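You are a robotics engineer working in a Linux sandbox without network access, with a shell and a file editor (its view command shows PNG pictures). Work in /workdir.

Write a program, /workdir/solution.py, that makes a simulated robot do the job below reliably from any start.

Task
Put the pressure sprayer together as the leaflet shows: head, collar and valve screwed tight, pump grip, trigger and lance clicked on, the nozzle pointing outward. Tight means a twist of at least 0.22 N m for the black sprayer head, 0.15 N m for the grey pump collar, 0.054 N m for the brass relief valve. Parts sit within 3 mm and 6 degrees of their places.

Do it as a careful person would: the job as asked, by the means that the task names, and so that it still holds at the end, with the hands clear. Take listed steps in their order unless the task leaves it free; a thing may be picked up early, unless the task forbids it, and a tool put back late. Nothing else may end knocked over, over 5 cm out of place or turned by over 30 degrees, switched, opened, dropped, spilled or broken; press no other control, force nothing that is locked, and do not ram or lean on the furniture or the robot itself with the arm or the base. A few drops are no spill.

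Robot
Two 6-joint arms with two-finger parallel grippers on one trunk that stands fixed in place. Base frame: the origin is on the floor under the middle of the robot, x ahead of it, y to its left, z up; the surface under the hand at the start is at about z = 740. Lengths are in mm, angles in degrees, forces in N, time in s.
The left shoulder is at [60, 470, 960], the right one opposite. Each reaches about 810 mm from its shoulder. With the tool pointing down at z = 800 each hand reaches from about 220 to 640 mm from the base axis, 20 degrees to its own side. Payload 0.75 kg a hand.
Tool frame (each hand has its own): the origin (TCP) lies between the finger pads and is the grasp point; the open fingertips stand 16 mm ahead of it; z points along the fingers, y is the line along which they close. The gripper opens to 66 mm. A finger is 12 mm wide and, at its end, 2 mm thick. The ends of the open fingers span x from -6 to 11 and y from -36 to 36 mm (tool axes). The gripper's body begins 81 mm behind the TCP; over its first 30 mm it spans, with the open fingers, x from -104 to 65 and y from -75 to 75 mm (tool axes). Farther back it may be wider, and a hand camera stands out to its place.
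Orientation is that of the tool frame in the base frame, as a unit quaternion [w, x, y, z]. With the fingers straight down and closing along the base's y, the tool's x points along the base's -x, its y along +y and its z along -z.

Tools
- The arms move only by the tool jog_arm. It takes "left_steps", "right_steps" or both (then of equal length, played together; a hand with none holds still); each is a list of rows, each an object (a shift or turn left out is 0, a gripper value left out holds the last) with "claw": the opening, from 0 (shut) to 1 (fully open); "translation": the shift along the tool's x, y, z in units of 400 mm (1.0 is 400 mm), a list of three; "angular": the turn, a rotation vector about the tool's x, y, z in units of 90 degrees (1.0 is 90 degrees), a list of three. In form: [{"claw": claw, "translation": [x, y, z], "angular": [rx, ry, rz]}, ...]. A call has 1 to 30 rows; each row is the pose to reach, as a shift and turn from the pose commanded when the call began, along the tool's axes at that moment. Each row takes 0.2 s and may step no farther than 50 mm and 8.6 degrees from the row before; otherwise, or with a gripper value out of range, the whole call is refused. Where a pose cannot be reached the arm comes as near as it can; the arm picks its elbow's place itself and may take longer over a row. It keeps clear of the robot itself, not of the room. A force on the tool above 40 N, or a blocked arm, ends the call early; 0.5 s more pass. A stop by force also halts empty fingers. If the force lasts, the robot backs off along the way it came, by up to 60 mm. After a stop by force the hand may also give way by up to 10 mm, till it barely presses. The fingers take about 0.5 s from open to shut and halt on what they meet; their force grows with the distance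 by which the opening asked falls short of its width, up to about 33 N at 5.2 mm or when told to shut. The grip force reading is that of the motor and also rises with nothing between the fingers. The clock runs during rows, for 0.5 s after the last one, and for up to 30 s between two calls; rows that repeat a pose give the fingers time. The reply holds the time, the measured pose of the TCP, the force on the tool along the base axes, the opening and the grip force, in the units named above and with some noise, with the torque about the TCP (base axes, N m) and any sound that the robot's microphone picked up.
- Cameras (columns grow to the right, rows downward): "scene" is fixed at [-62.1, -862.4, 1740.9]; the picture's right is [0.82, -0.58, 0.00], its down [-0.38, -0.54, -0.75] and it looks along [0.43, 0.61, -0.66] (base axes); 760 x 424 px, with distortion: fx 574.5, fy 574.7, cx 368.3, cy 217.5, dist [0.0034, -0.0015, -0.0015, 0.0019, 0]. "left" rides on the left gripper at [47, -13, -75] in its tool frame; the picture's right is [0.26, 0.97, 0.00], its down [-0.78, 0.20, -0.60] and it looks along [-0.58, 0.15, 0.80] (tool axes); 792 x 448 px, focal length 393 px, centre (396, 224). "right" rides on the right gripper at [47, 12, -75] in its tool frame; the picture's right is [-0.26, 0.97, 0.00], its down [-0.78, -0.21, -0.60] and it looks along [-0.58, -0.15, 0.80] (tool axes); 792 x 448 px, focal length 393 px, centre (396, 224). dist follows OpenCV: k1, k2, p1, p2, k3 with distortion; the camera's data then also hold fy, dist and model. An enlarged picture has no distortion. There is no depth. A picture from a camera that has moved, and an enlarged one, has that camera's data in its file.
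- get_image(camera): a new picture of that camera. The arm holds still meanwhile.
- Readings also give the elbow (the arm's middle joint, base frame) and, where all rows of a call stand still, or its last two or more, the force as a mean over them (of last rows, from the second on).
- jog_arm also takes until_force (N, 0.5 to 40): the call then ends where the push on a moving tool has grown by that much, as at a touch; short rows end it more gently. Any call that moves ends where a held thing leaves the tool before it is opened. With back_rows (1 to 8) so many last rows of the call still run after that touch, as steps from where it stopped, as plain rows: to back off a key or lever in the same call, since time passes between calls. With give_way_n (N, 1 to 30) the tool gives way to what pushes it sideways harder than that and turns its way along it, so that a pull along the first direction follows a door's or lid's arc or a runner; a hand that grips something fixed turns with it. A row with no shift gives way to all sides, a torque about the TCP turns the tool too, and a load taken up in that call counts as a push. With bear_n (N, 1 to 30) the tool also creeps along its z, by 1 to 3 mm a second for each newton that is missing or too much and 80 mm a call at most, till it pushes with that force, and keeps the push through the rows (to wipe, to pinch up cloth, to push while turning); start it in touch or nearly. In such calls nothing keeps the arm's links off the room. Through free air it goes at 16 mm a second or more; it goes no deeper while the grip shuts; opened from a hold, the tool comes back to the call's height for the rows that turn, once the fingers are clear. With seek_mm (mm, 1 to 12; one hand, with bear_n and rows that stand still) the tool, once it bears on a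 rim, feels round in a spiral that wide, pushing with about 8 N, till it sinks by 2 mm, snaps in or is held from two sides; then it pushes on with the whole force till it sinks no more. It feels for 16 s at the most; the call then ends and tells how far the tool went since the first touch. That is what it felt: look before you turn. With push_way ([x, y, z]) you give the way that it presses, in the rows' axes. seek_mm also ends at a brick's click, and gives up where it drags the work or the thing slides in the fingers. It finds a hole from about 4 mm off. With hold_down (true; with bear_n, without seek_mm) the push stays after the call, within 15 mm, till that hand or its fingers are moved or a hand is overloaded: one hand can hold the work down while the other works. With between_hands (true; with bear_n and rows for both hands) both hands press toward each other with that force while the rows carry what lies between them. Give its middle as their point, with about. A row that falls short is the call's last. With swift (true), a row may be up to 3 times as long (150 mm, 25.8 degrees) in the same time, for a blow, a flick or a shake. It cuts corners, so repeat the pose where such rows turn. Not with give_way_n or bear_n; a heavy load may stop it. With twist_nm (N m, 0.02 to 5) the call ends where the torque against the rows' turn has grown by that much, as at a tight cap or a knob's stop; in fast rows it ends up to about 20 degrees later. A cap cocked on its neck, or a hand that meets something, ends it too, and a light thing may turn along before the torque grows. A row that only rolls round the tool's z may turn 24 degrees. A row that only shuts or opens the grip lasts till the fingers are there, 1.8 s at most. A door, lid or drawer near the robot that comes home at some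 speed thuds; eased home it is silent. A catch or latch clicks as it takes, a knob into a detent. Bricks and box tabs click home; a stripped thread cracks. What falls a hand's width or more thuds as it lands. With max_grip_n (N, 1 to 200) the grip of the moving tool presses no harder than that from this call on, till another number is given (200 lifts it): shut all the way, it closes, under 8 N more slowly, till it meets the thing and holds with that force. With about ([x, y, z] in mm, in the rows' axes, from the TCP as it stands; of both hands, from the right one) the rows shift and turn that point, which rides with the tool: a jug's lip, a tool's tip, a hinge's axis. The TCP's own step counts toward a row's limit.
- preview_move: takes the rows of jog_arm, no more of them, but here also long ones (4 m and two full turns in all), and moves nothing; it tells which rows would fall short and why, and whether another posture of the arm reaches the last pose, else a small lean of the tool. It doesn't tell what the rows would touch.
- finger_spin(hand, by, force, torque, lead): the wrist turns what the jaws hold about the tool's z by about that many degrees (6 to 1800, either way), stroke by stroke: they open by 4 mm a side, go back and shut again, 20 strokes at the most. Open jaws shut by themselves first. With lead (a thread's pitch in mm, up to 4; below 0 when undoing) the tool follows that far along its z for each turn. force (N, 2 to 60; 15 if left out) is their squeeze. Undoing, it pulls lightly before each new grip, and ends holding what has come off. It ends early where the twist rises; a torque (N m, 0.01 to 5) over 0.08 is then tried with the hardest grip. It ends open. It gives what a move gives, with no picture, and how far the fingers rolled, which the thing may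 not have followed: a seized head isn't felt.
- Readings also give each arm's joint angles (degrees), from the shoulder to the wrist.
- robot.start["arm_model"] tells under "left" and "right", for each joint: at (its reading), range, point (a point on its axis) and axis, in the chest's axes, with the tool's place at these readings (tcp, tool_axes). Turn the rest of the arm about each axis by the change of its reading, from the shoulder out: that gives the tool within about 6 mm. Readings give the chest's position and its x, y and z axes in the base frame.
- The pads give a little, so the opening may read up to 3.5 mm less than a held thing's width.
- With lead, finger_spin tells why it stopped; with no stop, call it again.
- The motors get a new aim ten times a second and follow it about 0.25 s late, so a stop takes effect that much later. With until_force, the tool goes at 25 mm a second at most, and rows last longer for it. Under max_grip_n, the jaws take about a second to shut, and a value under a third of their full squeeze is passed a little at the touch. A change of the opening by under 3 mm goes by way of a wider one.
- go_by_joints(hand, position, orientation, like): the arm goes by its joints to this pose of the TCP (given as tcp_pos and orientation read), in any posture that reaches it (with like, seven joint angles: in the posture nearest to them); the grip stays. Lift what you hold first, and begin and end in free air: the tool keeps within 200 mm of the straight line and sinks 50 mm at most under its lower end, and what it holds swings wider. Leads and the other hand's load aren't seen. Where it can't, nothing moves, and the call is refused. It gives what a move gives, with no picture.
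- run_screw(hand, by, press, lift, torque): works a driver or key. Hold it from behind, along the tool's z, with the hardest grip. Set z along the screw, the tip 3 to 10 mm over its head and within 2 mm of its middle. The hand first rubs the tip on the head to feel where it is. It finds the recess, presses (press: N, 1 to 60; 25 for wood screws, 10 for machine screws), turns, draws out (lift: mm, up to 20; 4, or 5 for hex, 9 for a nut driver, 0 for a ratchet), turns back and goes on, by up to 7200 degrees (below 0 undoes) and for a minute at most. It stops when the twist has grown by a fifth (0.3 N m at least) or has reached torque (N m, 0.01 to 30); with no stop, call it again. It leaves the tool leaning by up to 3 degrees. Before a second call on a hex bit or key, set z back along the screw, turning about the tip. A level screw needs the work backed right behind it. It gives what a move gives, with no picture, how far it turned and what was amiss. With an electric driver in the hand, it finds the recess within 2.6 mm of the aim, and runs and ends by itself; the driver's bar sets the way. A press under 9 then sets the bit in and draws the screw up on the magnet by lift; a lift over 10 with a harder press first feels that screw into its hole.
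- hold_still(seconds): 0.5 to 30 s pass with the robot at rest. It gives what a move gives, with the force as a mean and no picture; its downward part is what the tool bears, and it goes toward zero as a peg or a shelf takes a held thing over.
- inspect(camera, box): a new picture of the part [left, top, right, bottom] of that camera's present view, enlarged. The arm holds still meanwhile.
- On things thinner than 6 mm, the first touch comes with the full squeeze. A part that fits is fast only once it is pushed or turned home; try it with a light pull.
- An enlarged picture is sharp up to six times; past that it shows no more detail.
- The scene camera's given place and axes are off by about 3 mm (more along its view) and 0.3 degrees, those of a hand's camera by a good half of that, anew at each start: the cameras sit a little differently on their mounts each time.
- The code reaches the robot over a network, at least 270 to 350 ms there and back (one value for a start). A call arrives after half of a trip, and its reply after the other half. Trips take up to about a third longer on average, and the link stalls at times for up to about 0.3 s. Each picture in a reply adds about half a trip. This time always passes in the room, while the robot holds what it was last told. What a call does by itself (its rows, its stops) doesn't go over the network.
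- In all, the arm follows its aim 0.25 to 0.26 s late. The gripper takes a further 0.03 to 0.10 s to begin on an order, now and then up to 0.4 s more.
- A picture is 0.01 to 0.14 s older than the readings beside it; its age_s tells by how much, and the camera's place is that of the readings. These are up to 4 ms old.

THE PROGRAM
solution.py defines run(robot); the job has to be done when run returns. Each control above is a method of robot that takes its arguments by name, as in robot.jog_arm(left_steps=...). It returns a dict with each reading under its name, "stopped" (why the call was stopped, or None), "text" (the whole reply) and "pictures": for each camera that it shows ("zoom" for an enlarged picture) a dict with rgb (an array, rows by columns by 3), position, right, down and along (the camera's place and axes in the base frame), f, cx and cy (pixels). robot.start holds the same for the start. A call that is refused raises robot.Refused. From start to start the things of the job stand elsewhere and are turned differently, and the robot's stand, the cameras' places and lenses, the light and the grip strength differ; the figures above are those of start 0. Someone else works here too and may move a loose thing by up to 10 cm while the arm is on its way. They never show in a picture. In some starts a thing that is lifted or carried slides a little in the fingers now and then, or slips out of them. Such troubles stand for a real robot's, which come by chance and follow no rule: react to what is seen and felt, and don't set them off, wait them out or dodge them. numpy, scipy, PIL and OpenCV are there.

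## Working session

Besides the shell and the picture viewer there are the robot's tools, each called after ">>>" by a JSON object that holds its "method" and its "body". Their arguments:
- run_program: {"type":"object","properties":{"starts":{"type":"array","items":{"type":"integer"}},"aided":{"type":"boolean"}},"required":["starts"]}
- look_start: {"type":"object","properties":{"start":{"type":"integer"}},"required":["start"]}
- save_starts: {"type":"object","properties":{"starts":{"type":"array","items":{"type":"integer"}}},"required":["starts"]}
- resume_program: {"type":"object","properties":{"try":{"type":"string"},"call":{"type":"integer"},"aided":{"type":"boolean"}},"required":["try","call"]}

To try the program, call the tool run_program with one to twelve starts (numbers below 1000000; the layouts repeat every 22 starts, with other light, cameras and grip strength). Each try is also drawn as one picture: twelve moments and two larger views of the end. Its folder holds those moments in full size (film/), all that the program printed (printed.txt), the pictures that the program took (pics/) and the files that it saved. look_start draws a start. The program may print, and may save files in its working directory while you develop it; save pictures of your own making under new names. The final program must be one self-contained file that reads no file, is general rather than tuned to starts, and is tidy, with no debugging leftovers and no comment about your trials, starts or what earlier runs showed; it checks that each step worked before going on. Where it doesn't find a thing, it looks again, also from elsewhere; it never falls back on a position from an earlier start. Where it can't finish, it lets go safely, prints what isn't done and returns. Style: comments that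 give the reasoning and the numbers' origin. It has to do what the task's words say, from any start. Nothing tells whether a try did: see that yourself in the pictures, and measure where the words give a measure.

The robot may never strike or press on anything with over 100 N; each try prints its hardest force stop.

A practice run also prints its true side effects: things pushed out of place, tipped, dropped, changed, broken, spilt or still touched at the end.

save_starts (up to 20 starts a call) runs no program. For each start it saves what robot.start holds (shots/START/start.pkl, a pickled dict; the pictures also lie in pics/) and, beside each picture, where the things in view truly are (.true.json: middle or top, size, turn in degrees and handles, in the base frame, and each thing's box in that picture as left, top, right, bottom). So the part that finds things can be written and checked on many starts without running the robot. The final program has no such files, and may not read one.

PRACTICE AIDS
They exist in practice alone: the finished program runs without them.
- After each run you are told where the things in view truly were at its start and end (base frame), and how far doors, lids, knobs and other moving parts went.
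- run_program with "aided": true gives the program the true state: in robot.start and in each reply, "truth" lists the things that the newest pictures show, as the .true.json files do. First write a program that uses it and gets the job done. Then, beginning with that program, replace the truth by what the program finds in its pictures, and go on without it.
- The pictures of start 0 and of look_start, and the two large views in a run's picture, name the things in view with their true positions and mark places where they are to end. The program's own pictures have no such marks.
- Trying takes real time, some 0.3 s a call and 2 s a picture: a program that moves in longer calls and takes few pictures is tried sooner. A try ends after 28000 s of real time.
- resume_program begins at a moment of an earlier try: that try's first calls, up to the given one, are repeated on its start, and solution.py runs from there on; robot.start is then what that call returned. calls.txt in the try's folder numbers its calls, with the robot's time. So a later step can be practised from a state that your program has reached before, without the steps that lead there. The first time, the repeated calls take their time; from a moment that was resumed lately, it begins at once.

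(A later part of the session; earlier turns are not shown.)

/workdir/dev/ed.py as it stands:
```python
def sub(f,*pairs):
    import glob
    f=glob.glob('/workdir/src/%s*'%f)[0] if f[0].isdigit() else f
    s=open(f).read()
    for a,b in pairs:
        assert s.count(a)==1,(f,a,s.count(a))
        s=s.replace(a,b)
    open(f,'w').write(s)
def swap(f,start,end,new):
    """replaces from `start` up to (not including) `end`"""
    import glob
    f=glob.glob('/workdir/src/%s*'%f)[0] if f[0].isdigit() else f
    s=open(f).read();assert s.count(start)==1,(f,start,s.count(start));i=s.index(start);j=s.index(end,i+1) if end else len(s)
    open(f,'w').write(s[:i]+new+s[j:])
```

```bash
cd /workdir; for r in 048 049; do grep -v "settle\|watch\|measure\|strokes\|fit()\|locate" runs/$r*/out.txt | cut -c1-150 | head -40; done
```

```text
[349 p434 736s] seek(barrel)
[354 p443 743s] .find(barrel least=0.26) -> 0.63  cpu2
[354 p443 743s] .confirm(barrel)
[358 p449 754s] ..search(barrel) -> 0.67 barrel q0.67 d[ 0.1  0.5 -0.8] r[-0.3 -0.3  0. ] rr 
[358 p449 754s] .confirm -> True  
[358 p449 754s] seek ->  [387.  -35.3 760.2] t94 true [386.0, -37.0, 760.0] y135 t94 cpu5
[358 p449 754s] CHECKPOINT barrel call 358
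[358 p462 754s] plans cpu13
[358 p462 754s] turn_over(barrel True)
[358 p487 754s] .grasp(barrel)
[368 p504 800s] .grasp -> plan(l c6.8 h60 pitch-20 roll180 yaw0) w24.8 q[-51.  53.  64. -24.  48. -77.] 
[369 p506 802s] .put(L)
[378 p514 815s] ..release(L)
[381 p519 820s] turn_over -> True  cpu25
[381 p522 820s] plans plan(r c3.8 h116 pitch20 roll180 yaw-135) plan(l c3.9 h116 pitch10 roll180 yaw-120) cpu3
[381 p522 820s] grasp(barrel)
[386 p529 834s] .seek(barrel)
[391 p539 844s] ..find(barrel least=0.26) -> 0.51  cpu2
[391 p539 844s] ..confirm(barrel)
[395 p545 856s] ...search(barrel) -> 0.71 barrel q0.71 d[ 0.3  0.4 -0.7] r[-0.3  0.1  0. ] ll 
[395 p545 856s] ..confirm -> True  
[395 p545 856s] .seek ->  [543.9  18.5 763.7] t88 true [544.0, 16.0, 764.0] y-41 t88 cpu4
[395 p557 856s] plans plan(r c4.3 h116 pitch15 roll180 yaw-150) plan(l c4.8 h116 pitch5 roll180 yaw120) cpu12
[395 p557 856s] grasp(barrel)
[405 p571 885s] grasp -> plan(r c4.3 h116 pitch15 roll180 yaw-150) w31.3 q[ 51.  63.  43. -21.  63.   7.] 
[406 p572 887s] hold_over(R)
[414 p590 904s] enter(R 198 head)
[429 p611 927s] lower(R 13) ->  off[-0.1  0.  13. ] tilt0.1 yaw-150 
[429 p611 927s] release(R)
[434 p617 932s] .search(barrel) -> 0.79 barrel q0.79 d[-0.   0.  -4.8] r[0.  0.2 0. ] lr 
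[434 p617 932s] look_at(barrel [L,R]) -> True off[ 0.4  0.4 -0.1] tilt0.2 yaw-150 true [282.0, -83.0, 882.0] y55 t0 
[434 p617 932s] DONE barrel 178s 76 calls cpu63
[434 p617 932s] PRINT Stopped, because . Not done: rod, collar, grip, valve, trigger, lance.
[434 p617 932s] finish()
[439 p626 950s] END cpu 70
[1028 p1383 2013s] seek(lance)
[1033 p1396 2019s] .find(lance least=0.26) -> 0.48  cpu5
[1033 p1396 2019s] .confirm(lance)
[1037 p1406 2031s] ..search(lance) -> 0.54 lance q0.54 d[ 0.6 -0.2  0.3] r[-0.6 -0.5  0.4] rr 
[1037 p1406 2031s] .confirm -> True  
[1037 p1406 2031s] seek ->  [ 509.6 -233.4  755.2] t88 true [508.0, -228.0, 756.0] y-40 t90 cpu7
[1037 p1406 2031s] CHECKPOINT lance call 1037
[1037 p1430 2031s] face(lance) ->  y-33 cpu24
[1037 p1431 2031s] plans cpu1
[1037 p1431 2031s] turn_over(lance False)
[1037 p1443 2031s] .grasp(lance)
[1049 p1477 2080s] .grasp -> plan(r c4.8 h-17 pitch7 roll180 yaw0) w5.3 q[  18.   45.   82.   27.   61. -121.] 
[1050 p1479 2082s] .put(R)
[1054 p1489 2093s] ..release(R)
[1057 p1492 2097s] turn_over -> True  cpu12
[1057 p1494 2097s] plans plan(l c6.4 h30 pitch45 roll180 yaw0) plan(l c6.9 h30 pitch40 roll180 yaw0) cpu1
[1057 p1494 2097s] grasp(lance)
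[1060 p1508 2114s] .travel(L) ->   cpu2
[1090 p1551 2156s] grasp -> plan(l c6.4 h30 pitch45 roll180 yaw0) w14.6 q[-53.  61.  58.  36.  22. -35.] cpu3
[1091 p1554 2158s] hold_over(L)
[1094 p1574 2170s] .travel(L) ->   cpu3
[1097 p1587 2176s] ..search(head) -> 0.55 head q0.55 d[-0.8  1.1 -0.8] r[0.  0.  0.6] rl cpu4
[1099 p1596 2176s] enter(L 182 head)
[1121 p1645 2214s] click(L)
[1122 p1651 2217s] .lower(L 2) ->  off[-0.9 -1.3  1.1] tilt0.8 yaw0 
[1123 p1656 2219s]   < jog_arm  heard: snap
[1126 p1667 2224s] .release(L relax=False)
[1132 p1681 2228s] .search(lance) -> 0.62 lance q0.62 d[ 0.1  1.5 -2. ] r[-1.1 -0.5  1.6] rl 
[1132 p1682 2228s] look_at(lance [R,L]) -> True off[ 0.6 -0.4 -0.6] tilt1.2 yaw4 true [256.0, 26.0, 945.0] y-85 t0 
[1132 p1682 2228s] DONE lance 197s 95 calls cpu51
[1132 p1682 2228s] PRINT Stopped, because . Not done: .
[1132 p1682 2228s] finish()
[1136 p1694 2243s] END cpu 60
```

```bash
cd /workdir; sed -n 1,50p src/10_geometry.py; cat dev/e.py
```

```text
"""Puts the pressure sprayer together, in the leaflet's order.

The parts fit with under a millimetre of play, but the arms are soft and their readings are
several degrees off. So the program goes by what it sees:

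1. Both hands look over the table. The wood grain in their pictures calibrates arms and cameras.
2. The parts are found by colour, and measured by fitting the edges of their models.
3. The flask is set down where an upright hand can work over it.
4. For each part one hand grasps and carries, and the other watches from the side. Part and
   mouth are measured in the same pictures, so that what is left of the arms' errors drops out.
5. Head, collar and valve are turned until the measured twist exceeds the task's figure;
   grip, trigger and lance are pressed until their catch is heard.

Each part is measured in its place before the next is begun. After any trouble the part is looked
for anew and its step is repeated. Lengths are in mm and forces in N. Angles are in degrees, except
for joint angles and twists of a pose, which are in radians.
"""
import contextlib
import functools
import itertools
import re

import cv2
import numpy as np
from scipy.spatial import ConvexHull
from scipy.spatial.transform import Rotation

TABLE_Z, BOARD_THICKNESS = 740.0, 9.0
UP = np.array([0.0, 0.0, 1.0])
SIDES = ("left", "right")


class Trouble(Exception):
    """A step did not work; the message says what was seen or felt."""


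class NoWay(Trouble):
    """A move was not begun, because it is out of reach or something is in the way."""


class Lost(Exception):
    """The job can't be finished."""


# --------------------------------------------------------------------------------------
# Poses: 4 x 4 matrices in mm. A twist is a rotation vector (rad) and a shift (mm).
# --------------------------------------------------------------------------------------

def pose(rotation=None, position=(0, 0, 0)):
    result = np.eye(4)
import sys,glob,re
for r in sorted(sum([glob.glob('runs/%s*'%a) for a in sys.argv[1:]],[])):
    out=[];part=None
    for l in open(r+'/out.txt'):
        if 'CHECKPOINT' in l:part=l.split()[4];out.append(' '+part[:4]+':')
        if m:=re.search(r'grasp -> plan\((.) c\S+ h\d+ pitch(-?\d+) roll(\d)',l):out.append(m[1]+m[2]+("'" if m[3]=='1' else ''))
        if re.search(r'\] enter\(',l):out.append('|')
        if m:=re.search(r'measure\(.*rel\[\s*(\S+)\s+(\S+)\s+([-\d.]+)',l):out.append('o' if float(m[3])<-2 else '.')
        if 'PRINT' in l and 'together' not in l:out.append('!')
        if m:=re.search(r'DONE \w+ (\d+)s',l):out.append(m[1])
    print(r[5:],''.join(out))
```

```bash
cd /workdir && cat src/80_sprayer.py src/85_screwing.py
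```

```text
# --------------------------------------------------------------------------------------
# The sprayer as it grows
# --------------------------------------------------------------------------------------

class Step:
    """How a part goes on. Heights are those of the part's foot above the flask's, read from pictures.

    seat: its height when home; `aside` of the flask's axis, along the head's x.
    mouths: the heights at which it has to find its way into or over another part, and that part.
    rest: how far above its seat it is let go. There a screw rests on its thread, and a tube slides home.
    play: how closely it is centred over a mouth.
    depth: how far it has to sink there before it can't be sitting on a chamfer.
    """

    def __init__(self, seat, mouths, rest=0.0, aside=0.0, play=0.6, depth=3.0, clicks=False):
        self.seat, self.mouths, self.rest, self.aside = seat, mouths, rest, aside
        self.play, self.depth, self.clicks = play, depth, clicks


STEPS = {
    "strainer": Step(65, [(150, "flask")], rest=13, play=0.9, depth=8),
    "seal": Step(153, [(161, "strainer")], rest=7, depth=0),
    "head": Step(136, [(157.2, "seal"), (150, "flask")], rest=10, play=0.7),
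    "barrel": Step(83, [(198, "head")], rest=13, play=1.0, depth=8),
    "rod": Step(87, [(201, "barrel")], rest=4, play=0.7, depth=8),
    "collar": Step(188.9, [(215, "rod"), (201, "barrel")], rest=7.7, play=0.7),
    "grip": Step(214.3, [(229, "rod")], clicks=True),
    "valve": Step(173.15, [(182, "head")], rest=4, aside=VALVE_HOLE),
    "trigger": Step(173, [(182, "head")], aside=TRIGGER_HOLE, clicks=True),
    "lance": Step(167.8, [(182, "head")], aside=LANCE_HOLE, clicks=True),
}


class Sprayer:
    """The flask and the parts that are home on it. It stands free, so it is measured again and again."""

    def __init__(self, world, eyes):
        self.eyes, self.parts = eyes, world.parts
        self.flask, self.head = world.parts["flask"], world.parts["head"]
        self.fitted = []

    @property
    def anchor(self):
        """The part by which the whole is located."""
        return self.head if self.head in self.fitted else self.flask

    def frame(self, part=None):
        """The upright frame at the flask's foot, as this part shows it; x points to the lance."""
        part = part or self.anchor
        top = carry(part.pose, UP * part.skin[:, 2].max())
        foot = part.pose[2, 3] - (STEPS[part.name].seat if part.name in STEPS else 0)
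        return shift(*top[:2], foot) @ spin(heading(self.head.pose[:3, 0]) if self.head in self.fitted else 0)

    def place(self, part, height, by=None):
        """The pose of the part at this height over its seat's axis."""
        return self.frame(by) @ shift(STEPS[part.name].aside, 0, height)

    def offset(self, part):
        """The part's pose in the frame of its seat."""
        return inverse(self.place(part, STEPS[part.name].seat)) @ part.pose

    def align(self):
        """Takes all fitted parts along to where the anchor was seen."""
        frame = self.frame()
        self.flask.local = frame
        for part in self.fitted:
            part.local = frame @ shift(STEPS[part.name].aside, 0, STEPS[part.name].seat)

    def add(self, part):
        self.fitted.append(part)
        self.align()

    def outline(self):
        """Points round the sprayer's upper half, whichever way its handle points."""
        return ring(self.frame(), 88 if self.head.arm is None and self.holds(self.head) else 45, [90, 215])

    def holds(self, part):
        """Whether the part has found its way in. The seal may yet hang askew."""
        step, offset = STEPS[part.name], self.offset(part)
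        sunk = step.mouths[-1][0] - step.seat - offset[2, 3]
        return (norm(carry(offset, UP * sunk)[:2]) < 5 and offset[2, 3] > -3 and sunk > step.depth - 1.8
                and angle_between(offset[:3, 2], UP) < (25 if part.name == "seal" else 11))

    @contextlib.contextmanager
    def as_one(self):
        """While the flask is carried, it stands for the round parts in it too."""
        flask, bare, fitted = self.flask, self.flask.shape, self.fitted
        flask.shape = Union(bare, *[Placed(part.shape, shift(z=STEPS[part.name].seat)) for part in fitted])
        self.fitted = []
        for part in fitted:
            part.local = None
        yield
        flask.shape, self.fitted = bare, fitted
        self.align()

    def locate(self, arms):
        """Measures the sprayer from these hands. It may have been turned on the table, or moved."""
        views, flask = self.eyes.views(arms, self.outline()), self.flask
        self.stand(self.frame()[:3, 3])
        if self.anchor is flask:
            seen = any(self.eyes.fit(views, {flask: doubt(flask, 0, [mm, mm, 0.7])}) for mm in (3, 12))
        elif not (seen := self.find_head(views, 0.7)) and self.eyes.fit(views, {flask: doubt(flask, 0, [12, 12, 0.7])}):
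            self.stand(flask.pose[:3, 3])
            seen = self.find_head(views, 0.7)
        if not seen:
            self.seek()
            raise Trouble("the sprayer is not where it stood")
        self.align()
        return views

    def stand(self, spot):
        """Notes that the sprayer stands on the table here. Its cone alone would let the height drift."""
        foot = shift(*spot[:2], self.eyes.world.ground(spot))
        self.anchor.local = foot @ spin(self.heading) @ shift(z=STEPS["head"].seat * (self.anchor is self.head))
        self.align()

    def find_head(self, views, height_doubt):
        """Most of the head looks the same all round, so its handle alone has to match too."""
        head = self.head
        doubts = doubt(head, 0, [3, 3, height_doubt], 3)
        if self.eyes.fit(views, {head: doubts}):
            sightings = [Sighting(view, head, self.eyes.world.things, 1.2) for view in views]
            matches = np.concatenate([s.matches()[norm((s.points - head.pose[:3, 3])[:, :2]) > 30] for s in sightings])
            if matches.sum() / (len(matches) + 5) > SEEN:
                return True
        # A tight valve takes the sprayer round its own axis.
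        turns = [spin(yaw) for yaw in range(0, 360, 6)]
        turns += [shift(VALVE_HOLE) @ spin(-yaw) @ shift(-VALVE_HOLE) for yaw in range(6, 100, 6)]
        return self.eyes.search(views, head, [head.local @ each for each in turns], doubts)

    @property
    def heading(self):
        return heading(self.frame()[:3, 0])

    def turn(self, angle):
        """Notes a turn of the whole sprayer."""
        self.head.local = self.head.local @ spin(angle)
        self.align()

    def seek(self):
        """Looks round the sprayer's last place for the flask's body; its neck may be covered."""
        body = Thing("flask", Lathe(*FLASK_BODY, (0, 133)), self.flask.colour)
        poses = {part: part.local for part in [self.flask, *self.fitted]}
        tints = self.eyes.scan(ring(self.frame(), 100, [20, 150]), 380, 35, poses)
        for part in poses:
            part.local = None
        self.eyes.world.find(body, tints)
        for part, local in poses.items():
            part.local = local
        if body.local is not None and body.local[2, 2] > 0.95:
            self.stand(body.local[:3, 3])
        elif body.local is not None and self.fitted:
            raise Lost("the sprayer lies on its side")

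    def look_at(self, part, arms):
        """Measures a part that was let go on the sprayer. True if it is seen to have found its way in."""
        step, yaw = STEPS[part.name], spin(heading(self.offset(part)[:3, 0]))
        low, high = (self.place(part, height) @ yaw for height in (step.seat, step.seat + step.rest))
        points = np.vstack([carry(frame, part.skin) for frame in (low, high)])
        views = self.eyes.views(arms, points[points[:, 2] > self.frame()[2, 3] + step.mouths[-1][0] - 15], 22)
        heights = np.arange(step.seat, min(step.mouths[0][0], step.seat + 30) + 1, 1.5)
        guesses = [self.place(part, height) @ yaw for height in heights]
        if part.name == "seal":     # one side down on the flange, the other caught on the collar
            guesses += [low @ spin(side) @ shift(aside, 0, rise) @ pose(turn_y(np.radians(tilt)))
                        for side in range(0, 360, 20) for aside, rise, tilt in ((1, 4.2, 12), (3, 6, 17))]
        before = part.local
        seen = self.eyes.search(views, part, guesses + [before], doubt(part, 2, 1.5))
        # The rim below can pass for a missing part: for a tube's flange by up to 0.46, and fully for the seal.
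        if (part.name in ("strainer", "barrel") and seen < 0.51
                or part.name == "seal" and not self.eyes.has_colour(views, part)):
            part.local, seen = before, 0.0
        if not part.turned and not seen:
            guesses = [blend(low, high, share) @ spin(angle)
                       for share in spaced(step.rest, 4) for angle in range(0, 360, 6)]
            seen = self.eyes.search(views, part, guesses, doubt(part, 1, 2, 3))
        if not seen or part is self.head and not self.find_head(views, 1.0):
            return False
        anchor = self.anchor
        self.eyes.fit(views, {part: doubt(part, 1, 0.7), anchor: doubt(anchor, 0, [1.5, 1.5, 1], 1.5)})
        self.align()
        return self.holds(part)


# --------------------------------------------------------------------------------------
# Screwing
# --------------------------------------------------------------------------------------

class Thread:
    """A screwed part's lead (mm a turn) and the twist that the task asks for (N m), and how it is turned.

    The hand comes from above, presses with `press` N and rolls by `span` degrees. The pressed
    flask holds about 0.03 N m for each newton and then turns on the table; that makes a clutch,
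    set to some twice the twist asked, which keeps the thread from stripping.
    """

    def __init__(self, lead, twist, hold, press, span, lean=0.0):
        self.lead, self.twist, self.hold, self.press, self.span, self.lean = lead, twist, hold, press, span, lean


# The valve stands 21 mm from the pump grip: there the hand leans away, and its strokes are short.
THREADS = {
    "head": Thread(4.0, 0.22, Hold(37, 52, 8), press=14, span=330),
    "collar": Thread(3.0, 0.15, Hold(11, 42.4, 9), press=11, span=330),
    "valve": Thread(1.25, 0.054, Hold(19.5, 15.8, 10), press=8, span=40, lean=11),
}
ROLL_LIMIT = 168.0      # the wrist rolls 175 degrees each way
SEATED = 2.5            # a gap is measured to about 1 mm
SLOW_STROKE = 35.0      # its first 10 degrees wind the wrist up; over the rest the twist is read
TWIST_ERROR = 0.03      # N m, of one such stroke


def push(sprayer, part, force):
    """A downward force on the part that points into the flask's foot, and so doesn't tip it."""
    step = STEPS[part.name]
    return force * (sprayer.frame()[:3, :3] @ [-0.6 * step.aside / step.seat, 0, -1])


def screwing_pose(sprayer, part, frame, roll, back):
    """The tool round the part, with the wrist's axis through it. At roll 0 the fingers shut across the handle."""
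    thread, towards = THREADS[part.name], heading(sprayer.head.pose[:3, 0])
    return (shift(*carry(frame, UP * thread.hold.height)) @ pose(tool_axes(towards, 90 - thread.lean, roll))
            @ shift(z=-thread.hold.depth - back))


def best_screwing(sprayer, part, arms):
    """The least strain with which the part can be screwed as the sprayer stands, and the arm and roll for it."""
    seat = sprayer.place(part, STEPS[part.name].seat)
    ways = []
    for arm, roll in itertools.product(arms, (0, 180)):
        ends = screwing_pose(sprayer, part, seat, roll - 20, 40), screwing_pose(sprayer, part, seat, roll + 20, 0)
        ways.append((sum(min(9, strain(arm, end)) for end in ends), arm, roll))
    return min(ways, key=lambda way: way[0])


class Screwer:
    """Screws one part down from where it rests on its thread; the other hand watches."""

    def __init__(self, job, part):
        self.pilot, self.eyes, self.sprayer = job.pilot, job.eyes, job.sprayer
        self.part, self.thread = part, THREADS[part.name]
        self.opening = min(FULL_OPENING, self.thread.hold.width * 1.2 + 4.5)
        _, self.arm, self.side = best_screwing(self.sprayer, part, job.rig.arms.values())
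        self.watcher = job.rig.other(self.arm)
        # Where the handle or the valve is in the fingers' circle, they rise to wind back.
        self.hemmed = part is self.sprayer.head or job.world.parts["valve"] in self.sprayer.fitted

    def grip_pose(self, roll, back=0.0):
        return screwing_pose(self.sprayer, self.part, self.part.pose, roll, back)

    def first_roll(self):
        """The roll at which a stroke begins, and how far the wrist can turn from there."""
        if self.thread.lean:
            return self.side - self.thread.span / 2, self.thread.span
        wrist = np.degrees(self.arm.solve(self.grip_pose(0))[5] - self.arm.errors[5])
        roll = -ROLL_LIMIT - wrist
        if self.hemmed:
            roll += max(0, (-roll + 15) % 180 - 30)     # within 15 degrees of square to the handle
        return roll, min(self.thread.span, ROLL_LIMIT - wrist - roll)

    @staticmethod
    def rolling(aim, angle):
        """Rows that roll the hand. It winds back (below 0) faster than it screws."""
        count = int(abs(angle) / (10 if angle > 0 else 22)) + 1
        return [aim @ spin(angle * (i + 1) / count) for i in range(count)]

    def take_place(self):
        """Brings the open fingers round the part, wound back. Returns how far they can turn."""
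        arm, (roll, span) = self.arm, self.first_roll()
        target = self.grip_pose(roll)
        joints = arm.joints_for(target, -1)
        if joints is None:
            raise NoWay(f"the {self.part.name} is out of the reach of an upright hand")
        now = inverse(target) @ arm.tool
        if norm(now[:2, 3]) > 8 or abs(now[2, 3]) > 40 or angle_between(now[:3, 2], UP) > 7:
            if not self.pilot.is_clear(arm):
                self.pilot.back_off(arm)
            arm.opening = self.opening
            self.pilot.approach(arm, target, 25)
        elif abs(joints[5] - arm.joints[5]) > 0.1:
            arm.send(self.rolling(arm.aim, np.degrees(joints[5] - arm.joints[5])))
        if norm((arm.tool - target)[:3, 3]) > 12:
            arm.settle(self.grip_pose(roll, 22), spread(3, np.array([2, 2, 6])))
            self.pilot.glide(arm, target)
        if arm.settle(target, spread(np.array([1.5, 1.5, 4]), np.array([1.2, 1.2, 1.6]))) > 5:
            raise Trouble(f"the fingers are held up on their way round the {self.part.name}")
        return span

    def strokes(self, angle, count=1):
        """Shuts, presses, turns, eases and opens; between strokes the hand winds back."""
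        arm, rows = self.arm, []
        arm.relax()
        eased = arm.aim
        pressed = arm.chain(arm.pressing(arm.joints, push(self.sprayer, self.part, self.thread.press)))[2]
        between = [blend(eased, pressed, share) for share in np.linspace(0, 1, int(self.thread.press / 4) + 2)[1:]]
        for stroke in range(count):
            rows += [(aim, self.opening) for aim in self.rolling(eased @ spin(angle), -angle) + [eased] if stroke]
            rows += [(aim, 0) for aim in [eased, *between, *self.rolling(pressed, angle)]]
            rows += [(aim @ spin(angle), 0) for aim in [*between[::-1], eased, eased]]
            rows.append((eased @ spin(angle), self.opening))
        arm.send(*zip(*rows), max_grip_n=200)
        self.turned(angle * count)

    def turned(self, angle):
        descent = np.clip(self.gap, 0, self.thread.lead * angle / 360)
        self.part.local = self.part.local @ spin(-angle) @ shift(z=-descent)
        if self.hemmed:
            self.pilot.glide(self.arm, self.arm.tool @ shift(z=-25))

    def mean_twist(self, count, angle):
        """Turns on in small steps, and averages the readings, which scatter by 0.04 N m."""
        twists = []
        for _ in range(count):
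            self.arm.send(self.rolling(self.arm.aim, angle / count))
            twists.append(self.arm.reading("moment")[2])
        return np.mean(twists)

    def tighten(self):
        """One slow stroke. Returns the twist that the part bore, beyond the wrist's own friction."""
        arm, count = self.arm, 4 if self.thread.twist > 0.1 else 10
        friction = self.mean_twist(count // 2, 12)
        arm.send(self.rolling(arm.aim, -12))
        arm.relax()
        arm.set_fingers(0, max_grip_n=200)
        arm.follow([arm.pressing(arm.joints, push(self.sprayer, self.part, self.thread.press))], 0.15, rest=1)
        arm.send(self.rolling(arm.aim, 10))
        twist = self.mean_twist(count, SLOW_STROKE - 10) - friction
        arm.relax()
        Hands.open(arm, self.opening)
        self.turned(SLOW_STROKE)
        return twist

    def look(self):
        """Follows the sprayer, which walks a little with each stroke. Returns the part's height over its seat."""
        sprayer, part, arms = self.sprayer, self.part, [self.arm, self.watcher]
        if part is sprayer.head:
            if not sprayer.find_head(self.eyes.views(arms, sprayer.outline()), 2.0):
                raise Trouble("the head is no longer seen on its thread")
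            sprayer.stand(part.pose[:3, 3])
            return self.gap
        gap, views = self.gap, sprayer.locate(arms)
        part.local = sprayer.place(part, STEPS[part.name].seat + gap)
        if self.thread.lean:
            views = self.eyes.views(arms, carry(part.pose, part.skin), 20)
        doubts = {part: doubt(part, 0.5, [1, 1, 2]), sprayer.head: doubt(sprayer.head, 0, 0.7, 1)}
        if part not in self.eyes.fit(views, doubts) or not sprayer.holds(part):
            raise Trouble(f"the {part.name} is no longer seen on its thread")
        sprayer.align()
        if self.thread.lean:        # the fingers hide the valve's foot, so its height is left to the count of turns
            part.local = shift(z=gap - self.gap) @ part.local
        return self.gap

    @property
    def gap(self):
        return self.sprayer.offset(self.part)[2, 3]

    def begin(self):
        """Takes both hands to their places, and returns the gap."""
        sprayer = self.sprayer
        self.take_place()
        whole = [self.part, sprayer.flask, *sprayer.fitted]
        self.pilot.watch(self.watcher, sprayer.head.points(40), 300, 20, ignore=whole)
        return self.look()

    def run_down(self, angle):
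        """Quick strokes; short ones go four at a time."""
        while angle > 20:
            span = self.take_place()
            count = min(round(angle / span), 4) if self.thread.lean else 1
            self.strokes(min(span, angle + 20), count)
            angle -= span * count
            self.look()

    def run(self):
        """Runs the part down by what its gap calls for and then feels the twist, until that is high enough."""
        thread, name = self.thread, self.part.name
        gap = self.begin()
        angle, twists = 360 * gap / thread.lead, [0.0, 0.0]
        for _ in range(11):
            self.run_down(angle)
            if self.gap > max(SEATED, gap - 0.5 * thread.lead * angle / 360):
                raise Trouble(f"the {name} doesn't go down its thread")
            self.take_place()
            twists.append(self.tighten())
            gap = self.look()
            # Near the mark one stroke is too uncertain, so there the mean of three has to clear it.
            if twists[-1] > thread.twist + 5 * TWIST_ERROR or np.mean(twists[-3:]) > 1.4 * thread.twist:
                break
            angle = 40 if twists[-1] > thread.twist else max(100, 360 * gap / thread.lead)
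        else:
            raise Trouble(f"the {name} doesn't get tight")
        self.pilot.back_off(self.arm)
        if thread.lean and not self.sprayer.look_at(self.part, [self.watcher, self.arm]):
            raise Trouble(f"the {name} is no longer seen on its thread")

    def prove(self, twist):
        """Slow strokes on this tight part, until it and the thread below it have borne clearly more than `twist`."""
        self.begin()
        for _ in range(3):
            self.take_place()
            borne = self.tighten()
            self.sprayer.turn(-SLOW_STROKE)
            self.look()
            if borne > twist + 2 * TWIST_ERROR:
                return self.pilot.back_off(self.arm)
        raise Trouble(f"the sprayer gives way to a twist on the {self.part.name}")

    def turn_sprayer(self, angle):
        """Turns the whole sprayer by this tight part, in the direction that tightens it."""
        wanted = self.sprayer.heading - angle
        self.begin()
        for _ in range(4):
            angle = (self.sprayer.heading - wanted + 20) % 360 - 20
            if angle < 8:
                break
            angle = min(angle + 3, self.take_place())
            self.strokes(angle)
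            self.sprayer.turn(-angle)
            self.look()
        self.pilot.back_off(self.arm)
```

```bash
cd /workdir && cat > /tmp/e1.py <<'E'
from ed import *
sub('10',('''   grip, trigger and lance are pressed until their catch is heard.
''','''   grip, trigger and lance are pressed until their catch is heard. Before the lance goes on,
   one more stroke proves that head and collar are still tight.
'''))
E
./py /tmp/e1.py; ./build dev/prod.py; df -h /workdir | tail -1; du -sh runs
```

```text
/dev/vda        252G   13G   69G  16% /
12G	runs
```

>>> {"method": "run_program", "body": {"starts": [206,191,192,193,194,195,196,197,198,199,200,201], "aided": true}}

```text
start 206: the program ran to its end; ended at 1731 s after 968 calls; force stops 0; side effects: none; picture: runs/050_start206/film.png
truly, at the start (base frame, mm): teal sprayer flask middle [488.0, -18.0, 824.0], turned -113.0 degrees; white strainer tube middle [636.0, 86.0, 797.0], turned 74.0 degrees; red neck seal middle [472.0, 224.0, 759.0], turned -91.0 degrees; brass pump barrel middle [702.0, 158.0, 808.0], turned -166.0 degrees; piston rod middle [466.0, -136.0, 820.0], turned -91.0 degrees; black sprayer head middle [696.0, 266.0, 780.0], turned 157.0 degrees; grey pump collar middle [561.0, -184.0, 758.0], turned 169.0 degrees; yellow pump grip middle [619.0, 1.0, 764.0], turned 103.0 degrees; brass relief valve middle [435.0, -338.0, 761.0], turned -5.0 degrees; red thumb trigger middle [554.0, -255.0, 760.0], turned -39.0 degrees; brass spray lance middle [572.0, -333.0, 789.0], turned -91.0 degrees; sprayer kit board middle [558.0, -8.0, 776.0], turned -91.0 degrees
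truly, at the end (base frame, mm): teal sprayer flask middle [279.0, -30.0, 815.0], turned 14.0 degrees; white strainer tube middle [279.0, -30.0, 853.0], turned -88.0 degrees; red neck seal middle [279.0, -31.0, 895.0], turned 98.0 degrees; brass pump barrel middle [279.0, -30.0, 882.0], turned 86.0 degrees; piston rod middle [279.0, -30.0, 898.0], turned 175.0 degrees; black sprayer head middle [291.0, -44.0, 907.0], turned 130.0 degrees; grey pump collar middle [279.0, -30.0, 937.0], turned -134.0 degrees; yellow pump grip middle [279.0, -30.0, 969.0], turned -4.0 degrees; brass relief valve middle [305.0, -60.0, 925.0], turned 22.0 degrees; red thumb trigger middle [325.0, -83.0, 924.0], turned -86.0 degrees; brass spray lance middle [236.0, 20.0, 945.0], turned 131.0 degrees

start 191: the program ran to its end; ended at 1984 s after 1070 calls; force stops 0; side effects: none; picture: runs/050_start191/film.png
truly, at the start (base frame, mm): teal sprayer flask middle [588.0, 149.0, 824.0], turned -86.0 degrees; white strainer tube middle [484.0, 454.0, 797.0], turned -36.0 degrees; red neck seal middle [460.0, 283.0, 759.0], turned -89.0 degrees; brass pump barrel middle [376.0, 114.0, 799.0], turned 43.0 degrees; piston rod middle [466.0, -77.0, 820.0], turned -89.0 degrees; black sprayer head middle [608.0, 302.0, 780.0], turned 114.0 degrees; grey pump collar middle [408.0, -15.0, 758.0], turned 56.0 degrees; yellow pump grip middle [401.0, -90.0, 764.0], turned 173.0 degrees; brass relief valve middle [457.0, -116.0, 761.0], turned -52.0 degrees; red thumb trigger middle [425.0, -225.0, 760.0], turned 89.0 degrees; brass spray lance middle [579.0, -270.0, 789.0], turned -89.0 degrees; sprayer kit board middle [554.0, 54.0, 776.0], turned -89.0 degrees
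truly, at the end (base frame, mm): teal sprayer flask middle [273.0, -40.0, 815.0], turned 104.0 degrees; brass pump barrel middle [273.0, -40.0, 882.0], turned 0.0 degrees; piston rod middle [273.0, -40.0, 898.0], turned -152.0 degrees; black sprayer head middle [285.0, -54.0, 907.0], turned 131.0 degrees; grey pump collar middle [273.0, -40.0, 937.0], turned -154.0 degrees; yellow pump grip middle [273.0, -40.0, 969.0], turned 170.0 degrees; brass relief valve middle [299.0, -71.0, 925.0], turned -27.0 degrees; red thumb trigger middle [319.0, -93.0, 924.0], turned 160.0 degrees; brass spray lance middle [229.0, 9.0, 945.0], turned 132.0 degrees

start 192: the program ran to its end; ended at 1866 s after 994 calls; force stops 0; side effects: none; picture: runs/050_start192/film.png
truly, at the start (base frame, mm): teal sprayer flask middle [533.0, 43.0, 824.0], turned -78.0 degrees; white strainer tube middle [653.0, 12.0, 797.0], turned 110.0 degrees; red neck seal middle [470.0, 170.0, 759.0], turned -90.0 degrees; brass pump barrel middle [539.0, 163.0, 808.0], turned -19.0 degrees; piston rod middle [470.0, -190.0, 820.0], turned -90.0 degrees; black sprayer head middle [584.0, 331.0, 780.0], turned -134.0 degrees; grey pump collar middle [640.0, -98.0, 758.0], turned 178.0 degrees; yellow pump grip middle [310.0, -290.0, 755.0], turned -156.0 degrees; brass relief valve middle [424.0, -119.0, 761.0], turned -25.0 degrees; red thumb trigger middle [628.0, -170.0, 760.0], turned 178.0 degrees; brass spray lance middle [580.0, -385.0, 789.0], turned -90.0 degrees; sprayer kit board middle [560.0, -60.0, 776.0], turned -90.0 degrees
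truly, at the end (base frame, mm): teal sprayer flask middle [284.0, -49.0, 815.0], turned -14.0 degrees; white strainer tube middle [283.0, -48.0, 853.0], turned -124.0 degrees; brass pump barrel middle [283.0, -49.0, 882.0], turned -132.0 degrees; piston rod middle [283.0, -49.0, 898.0], turned -173.0 degrees; black sprayer head middle [295.0, -34.0, 907.0], turned -127.0 degrees; grey pump collar middle [284.0, -49.0, 937.0], turned -53.0 degrees; yellow pump grip middle [283.0, -49.0, 969.0], turned 106.0 degrees; brass relief valve middle [308.0, -17.0, 925.0], turned -1.0 degrees; red thumb trigger middle [326.0, 7.0, 924.0], turned 110.0 degrees; brass spray lance middle [244.0, -101.0, 945.0], turned -127.0 degrees

start 193: the program ran to its end; ended at 1841 s after 1063 calls; force stops 0; side effects: none; picture: runs/050_start193/film.png
truly, at the start (base frame, mm): teal sprayer flask middle [421.0, 78.0, 821.0], turned -87.0 degrees; white strainer tube middle [692.0, 52.0, 797.0], turned -122.0 degrees; red neck seal middle [520.0, 320.0, 759.0], turned -90.0 degrees; brass pump barrel middle [480.0, 168.0, 808.0], turned 105.0 degrees; piston rod middle [520.0, -40.0, 820.0], turned -90.0 degrees; black sprayer head middle [699.0, 334.0, 780.0], turned -143.0 degrees; grey pump collar middle [459.0, -281.0, 758.0], turned -166.0 degrees; yellow pump grip middle [427.0, -85.0, 759.0], turned 91.0 degrees; brass relief valve middle [432.0, -22.0, 752.0], turned -100.0 degrees; red thumb trigger middle [472.0, -141.0, 760.0], turned -6.0 degrees; brass spray lance middle [630.0, -235.0, 789.0], turned -90.0 degrees; sprayer kit board middle [610.0, 90.0, 776.0], turned -90.0 degrees
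truly, at the end (base frame, mm): teal sprayer flask middle [359.0, 39.0, 815.0], turned -171.0 degrees; white strainer tube middle [359.0, 39.0, 853.0], turned -100.0 degrees; red neck seal middle [359.0, 39.0, 895.0], turned -162.0 degrees; brass pump barrel middle [359.0, 38.0, 882.0], turned -112.0 degrees; piston rod middle [360.0, 39.0, 898.0], turned -79.0 degrees; black sprayer head middle [361.0, 57.0, 907.0], turned -96.0 degrees; grey pump collar middle [359.0, 39.0, 937.0], turned -65.0 degrees; yellow pump grip middle [360.0, 39.0, 969.0], turned -39.0 degrees; red thumb trigger middle [366.0, 108.0, 924.0], turned -76.0 degrees; brass spray lance middle [352.0, -27.0, 945.0], turned -96.0 degrees

start 194: the program ran to its end; ended at 1792 s after 984 calls; force stops 0; side effects: none; picture: runs/050_start194/film.png
truly, at the start (base frame, mm): teal sprayer flask middle [520.0, 57.0, 824.0], turned 7.0 degrees; white strainer tube middle [417.0, 349.0, 797.0], turned 7.0 degrees; red neck seal middle [472.0, 203.0, 759.0], turned -91.0 degrees; brass pump barrel middle [653.0, 38.0, 808.0], turned -47.0 degrees; piston rod middle [467.0, -157.0, 820.0], turned -91.0 degrees; black sprayer head middle [707.0, 191.0, 780.0], turned 157.0 degrees; grey pump collar middle [390.0, -61.0, 755.0], turned 98.0 degrees; yellow pump grip middle [677.0, -139.0, 764.0], turned -66.0 degrees; brass relief valve middle [408.0, -184.0, 761.0], turned 119.0 degrees; red thumb trigger middle [665.0, -363.0, 760.0], turned -112.0 degrees; brass spray lance middle [574.0, -353.0, 789.0], turned -91.0 degrees; sprayer kit board middle [559.0, -28.0, 776.0], turned -91.0 degrees
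truly, at the end (base frame, mm): teal sprayer flask middle [292.0, 53.0, 815.0], turned 131.0 degrees; white strainer tube middle [292.0, 52.0, 853.0], turned -77.0 degrees; red neck seal middle [292.0, 52.0, 895.0], turned 50.0 degrees; brass pump barrel middle [291.0, 52.0, 882.0], turned 37.0 degrees; piston rod middle [292.0, 52.0, 898.0], turned -55.0 degrees; black sprayer head middle [293.0, 70.0, 907.0], turned -94.0 degrees; grey pump collar middle [292.0, 53.0, 937.0], turned -157.0 degrees; yellow pump grip middle [292.0, 52.0, 969.0], turned 64.0 degrees; brass spray lance middle [286.0, -13.0, 945.0], turned -95.0 degrees

start 195: the program ran to its end; ended at 1964 s after 1074 calls; force stops 0; side effects: none; picture: runs/050_start195/film.png
truly, at the start (base frame, mm): teal sprayer flask middle [368.0, -190.0, 820.0], turned -41.0 degrees; white strainer tube middle [408.0, 93.0, 797.0], turned -144.0 degrees; red neck seal middle [474.0, 184.0, 759.0], turned -90.0 degrees; brass pump barrel middle [665.0, 41.0, 808.0], turned -53.0 degrees; piston rod middle [473.0, -176.0, 820.0], turned -90.0 degrees; black sprayer head middle [614.0, 234.0, 780.0], turned -119.0 degrees; grey pump collar middle [394.0, -79.0, 755.0], turned 170.0 degrees; yellow pump grip middle [647.0, -240.0, 764.0], turned 153.0 degrees; brass relief valve middle [601.0, -135.0, 761.0], turned -177.0 degrees; red thumb trigger middle [439.0, -384.0, 760.0], turned 90.0 degrees; brass spray lance middle [583.0, -371.0, 789.0], turned -90.0 degrees; sprayer kit board middle [563.0, -46.0, 776.0], turned -90.0 degrees
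truly, at the end (base frame, mm): teal sprayer flask middle [298.0, 30.0, 815.0], turned -174.0 degrees; red neck seal middle [299.0, 31.0, 895.0], turned -48.0 degrees; brass pump barrel middle [299.0, 30.0, 882.0], turned -147.0 degrees; piston rod middle [299.0, 31.0, 898.0], turned -93.0 degrees; black sprayer head middle [296.0, 48.0, 907.0], turned -83.0 degrees; grey pump collar middle [298.0, 30.0, 937.0], turned -144.0 degrees; yellow pump grip middle [299.0, 31.0, 969.0], turned -130.0 degrees; brass relief valve middle [293.0, 70.0, 925.0], turned 86.0 degrees; red thumb trigger middle [290.0, 100.0, 924.0], turned -74.0 degrees; brass spray lance middle [307.0, -35.0, 945.0], turned -83.0 degrees

start 196: the program ran to its end; ended at 1816 s after 1043 calls; force stops 0; side effects: none; picture: runs/050_start196/film.png
truly, at the start (base frame, mm): teal sprayer flask middle [380.0, -8.0, 822.0], turned 11.0 degrees; white strainer tube middle [680.0, 61.0, 797.0], turned 165.0 degrees; red neck seal middle [467.0, 240.0, 759.0], turned -90.0 degrees; brass pump barrel middle [452.0, 325.0, 808.0], turned 26.0 degrees; piston rod middle [468.0, -120.0, 820.0], turned -90.0 degrees; black sprayer head middle [608.0, 368.0, 780.0], turned -104.0 degrees; grey pump collar middle [520.0, -289.0, 758.0], turned -151.0 degrees; yellow pump grip middle [531.0, -180.0, 764.0], turned -96.0 degrees; brass relief valve middle [431.0, 92.0, 761.0], turned -171.0 degrees; red thumb trigger middle [612.0, -32.0, 760.0], turned -104.0 degrees; brass spray lance middle [578.0, -315.0, 789.0], turned -90.0 degrees; sprayer kit board middle [558.0, 11.0, 776.0], turned -90.0 degrees
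truly, at the end (base frame, mm): teal sprayer flask middle [295.0, -40.0, 815.0], turned 149.0 degrees; white strainer tube middle [295.0, -41.0, 853.0], turned -153.0 degrees; red neck seal middle [295.0, -41.0, 895.0], turned 132.0 degrees; brass pump barrel middle [295.0, -40.0, 882.0], turned -123.0 degrees; piston rod middle [295.0, -40.0, 898.0], turned 89.0 degrees; black sprayer head middle [305.0, -55.0, 907.0], turned 125.0 degrees; grey pump collar middle [295.0, -40.0, 937.0], turned -83.0 degrees; yellow pump grip middle [295.0, -40.0, 969.0], turned -78.0 degrees; brass relief valve middle [318.0, -73.0, 925.0], turned -166.0 degrees; red thumb trigger middle [336.0, -97.0, 924.0], turned -9.0 degrees; brass spray lance middle [257.0, 14.0, 945.0], turned 125.0 degrees

start 197: the program ran to its end; ended at 1840 s after 977 calls; force stops 0; side effects: none; picture: runs/050_start197/film.png
truly, at the start (base frame, mm): teal sprayer flask middle [633.0, 311.0, 824.0], turned 101.0 degrees; white strainer tube middle [471.0, 352.0, 797.0], turned -31.0 degrees; red neck seal middle [520.0, 270.0, 759.0], turned -90.0 degrees; brass pump barrel middle [493.0, 446.0, 808.0], turned -48.0 degrees; piston rod middle [520.0, -90.0, 820.0], turned -90.0 degrees; black sprayer head middle [703.0, 95.0, 780.0], turned -122.0 degrees; grey pump collar middle [440.0, -151.0, 755.0], turned -176.0 degrees; yellow pump grip middle [467.0, -40.0, 764.0], turned -24.0 degrees; brass relief valve middle [481.0, 93.0, 761.0], turned 67.0 degrees; red thumb trigger middle [714.0, -306.0, 760.0], turned -32.0 degrees; brass spray lance middle [630.0, -285.0, 789.0], turned -90.0 degrees
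truly, at the end (base frame, mm): teal sprayer flask middle [314.0, 70.0, 815.0], turned 6.0 degrees; white strainer tube middle [313.0, 69.0, 853.0], turned 3.0 degrees; red neck seal middle [314.0, 69.0, 895.0], turned 7.0 degrees; brass pump barrel middle [313.0, 69.0, 882.0], turned -11.0 degrees; piston rod middle [314.0, 70.0, 898.0], turned 111.0 degrees; black sprayer head middle [316.0, 88.0, 907.0], turned -97.0 degrees; grey pump collar middle [314.0, 70.0, 937.0], turned 89.0 degrees; yellow pump grip middle [314.0, 70.0, 969.0], turned -47.0 degrees; brass relief valve middle [318.0, 109.0, 925.0], turned 45.0 degrees; red thumb trigger middle [322.0, 139.0, 924.0], turned -115.0 degrees; brass spray lance middle [306.0, 4.0, 945.0], turned -97.0 degrees

start 198: the program ran to its end; ended at 1890 s after 1064 calls; force stops 0; side effects: none; picture: runs/050_start198/film.png
truly, at the start (base frame, mm): teal sprayer flask middle [446.0, 37.0, 824.0], turned -162.0 degrees; white strainer tube middle [355.0, -130.0, 759.0], turned 61.0 degrees; red neck seal middle [471.0, 232.0, 759.0], turned -90.0 degrees; brass pump barrel middle [686.0, 148.0, 808.0], turned -175.0 degrees; piston rod middle [474.0, -128.0, 820.0], turned -90.0 degrees; black sprayer head middle [527.0, 416.0, 780.0], turned 173.0 degrees; grey pump collar middle [672.0, -153.0, 758.0], turned -77.0 degrees; yellow pump grip middle [541.0, -71.0, 764.0], turned 121.0 degrees; brass relief valve middle [519.0, -231.0, 761.0], turned 78.0 degrees; red thumb trigger middle [418.0, -300.0, 760.0], turned -129.0 degrees; brass spray lance middle [585.0, -322.0, 789.0], turned -90.0 degrees; sprayer kit board middle [563.0, 3.0, 776.0], turned -90.0 degrees
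truly, at the end (base frame, mm): teal sprayer flask middle [309.0, 38.0, 815.0], turned -168.0 degrees; white strainer tube middle [309.0, 39.0, 853.0], turned -77.0 degrees; red neck seal middle [309.0, 38.0, 895.0], turned 54.0 degrees; brass pump barrel middle [309.0, 39.0, 882.0], turned -103.0 degrees; piston rod middle [309.0, 39.0, 898.0], turned 12.0 degrees; black sprayer head middle [309.0, 56.0, 907.0], turned -92.0 degrees; grey pump collar middle [309.0, 38.0, 937.0], turned -107.0 degrees; yellow pump grip middle [309.0, 39.0, 969.0], turned -62.0 degrees; brass relief valve middle [310.0, 78.0, 925.0], turned -75.0 degrees; brass spray lance middle [306.0, -28.0, 945.0], turned -93.0 degrees

start 199: the program ran to its end; ended at 1839 s after 966 calls; force stops 0; side effects: none; picture: runs/050_start199/film.png
truly, at the start (base frame, mm): teal sprayer flask middle [486.0, 43.0, 824.0], turned -66.0 degrees; white strainer tube middle [512.0, 429.0, 797.0], turned 64.0 degrees; red neck seal middle [470.0, 270.0, 759.0], turned -90.0 degrees; brass pump barrel middle [590.0, 378.0, 808.0], turned 150.0 degrees; piston rod middle [470.0, -90.0, 820.0], turned -90.0 degrees; black sprayer head middle [617.0, 183.0, 780.0], turned 157.0 degrees; grey pump collar middle [386.0, 162.0, 754.0], turned 158.0 degrees; yellow pump grip middle [309.0, -132.0, 755.0], turned -14.0 degrees; brass relief valve middle [478.0, -359.0, 761.0], turned -57.0 degrees; red thumb trigger middle [657.0, -86.0, 760.0], turned -86.0 degrees; brass spray lance middle [580.0, -285.0, 789.0], turned -90.0 degrees; sprayer kit board middle [560.0, 40.0, 776.0], turned -90.0 degrees
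truly, at the end (base frame, mm): teal sprayer flask middle [295.0, 17.0, 815.0], turned -151.0 degrees; white strainer tube middle [295.0, 18.0, 853.0], turned -7.0 degrees; red neck seal middle [296.0, 18.0, 895.0], turned -116.0 degrees; brass pump barrel middle [295.0, 18.0, 882.0], turned 171.0 degrees; piston rod middle [295.0, 18.0, 898.0], turned -25.0 degrees; black sprayer head middle [288.0, 34.0, 907.0], turned -67.0 degrees; grey pump collar middle [295.0, 17.0, 937.0], turned 125.0 degrees; yellow pump grip middle [295.0, 18.0, 969.0], turned 127.0 degrees; brass relief valve middle [279.0, 54.0, 925.0], turned -80.0 degrees; red thumb trigger middle [267.0, 82.0, 924.0], turned -167.0 degrees; brass spray lance middle [322.0, -43.0, 945.0], turned -66.0 degrees

start 200: the program ran to its end; ended at 1375 s after 813 calls; force stops 0; side effects: none; picture: runs/050_start200/film.png
truly, at the start (base frame, mm): teal sprayer flask middle [469.0, -71.0, 824.0], turned -17.0 degrees; white strainer tube middle [461.0, 357.0, 797.0], turned 133.0 degrees; red neck seal middle [470.0, 170.0, 759.0], turned -90.0 degrees; brass pump barrel middle [675.0, 143.0, 808.0], turned -137.0 degrees; piston rod middle [470.0, -190.0, 820.0], turned -90.0 degrees; black sprayer head middle [637.0, -30.0, 780.0], turned 22.0 degrees; grey pump collar middle [544.0, -200.0, 758.0], turned 161.0 degrees; yellow pump grip middle [493.0, -331.0, 764.0], turned 78.0 degrees; brass relief valve middle [377.0, -14.0, 752.0], turned 40.0 degrees; red thumb trigger middle [516.0, -407.0, 760.0], turned 115.0 degrees; brass spray lance middle [580.0, -385.0, 789.0], turned -90.0 degrees; sprayer kit board middle [560.0, -60.0, 776.0], turned -90.0 degrees
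truly, at the end (base frame, mm): teal sprayer flask middle [286.0, 105.0, 815.0], turned -127.0 degrees; white strainer tube middle [287.0, 105.0, 853.0], turned -45.0 degrees; red neck seal middle [287.0, 105.0, 895.0], turned -16.0 degrees; brass pump barrel middle [287.0, 105.0, 882.0], turned 114.0 degrees; piston rod middle [286.0, 104.0, 898.0], turned -57.0 degrees; black sprayer head middle [274.0, 92.0, 907.0], turned 45.0 degrees; grey pump collar middle [286.0, 105.0, 937.0], turned -1.0 degrees; yellow pump grip middle [286.0, 104.0, 970.0], turned -177.0 degrees; red thumb trigger middle [516.0, -407.0, 760.0], turned 115.0 degrees; brass spray lance middle [580.0, -385.0, 789.0], turned -90.0 degrees

start 201: the program ran to its end; ended at 1856 s after 1101 calls; force stops 0; side effects: none; picture: runs/050_start201/film.png
truly, at the start (base frame, mm): teal sprayer flask middle [575.0, -30.0, 824.0], turned -136.0 degrees; white strainer tube middle [679.0, 234.0, 797.0], turned 151.0 degrees; red neck seal middle [470.0, 170.0, 759.0], turned -90.0 degrees; brass pump barrel middle [539.0, 304.0, 808.0], turned 132.0 degrees; piston rod middle [470.0, -190.0, 820.0], turned -90.0 degrees; black sprayer head middle [575.0, 126.0, 780.0], turned -4.0 degrees; grey pump collar middle [417.0, -103.0, 758.0], turned 29.0 degrees; yellow pump grip middle [492.0, -332.0, 764.0], turned -9.0 degrees; brass relief valve middle [667.0, -135.0, 761.0], turned -141.0 degrees; red thumb trigger middle [574.0, -463.0, 760.0], turned -177.0 degrees; brass spray lance middle [580.0, -385.0, 789.0], turned -90.0 degrees; sprayer kit board middle [560.0, -60.0, 776.0], turned -90.0 degrees
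truly, at the end (base frame, mm): teal sprayer flask middle [238.0, -35.0, 815.0], turned 47.0 degrees; white strainer tube middle [238.0, -35.0, 853.0], turned -43.0 degrees; red neck seal middle [238.0, -35.0, 895.0], turned 105.0 degrees; brass pump barrel middle [238.0, -35.0, 882.0], turned -58.0 degrees; piston rod middle [238.0, -35.0, 898.0], turned 168.0 degrees; black sprayer head middle [223.0, -25.0, 907.0], turned -37.0 degrees; grey pump collar middle [238.0, -35.0, 937.0], turned -19.0 degrees; yellow pump grip middle [238.0, -35.0, 970.0], turned 33.0 degrees; brass relief valve middle [206.0, -11.0, 925.0], turned -162.0 degrees; red thumb trigger middle [182.0, 7.0, 924.0], turned -78.0 degrees; brass spray lance middle [291.0, -75.0, 945.0], turned -38.0 degrees
```

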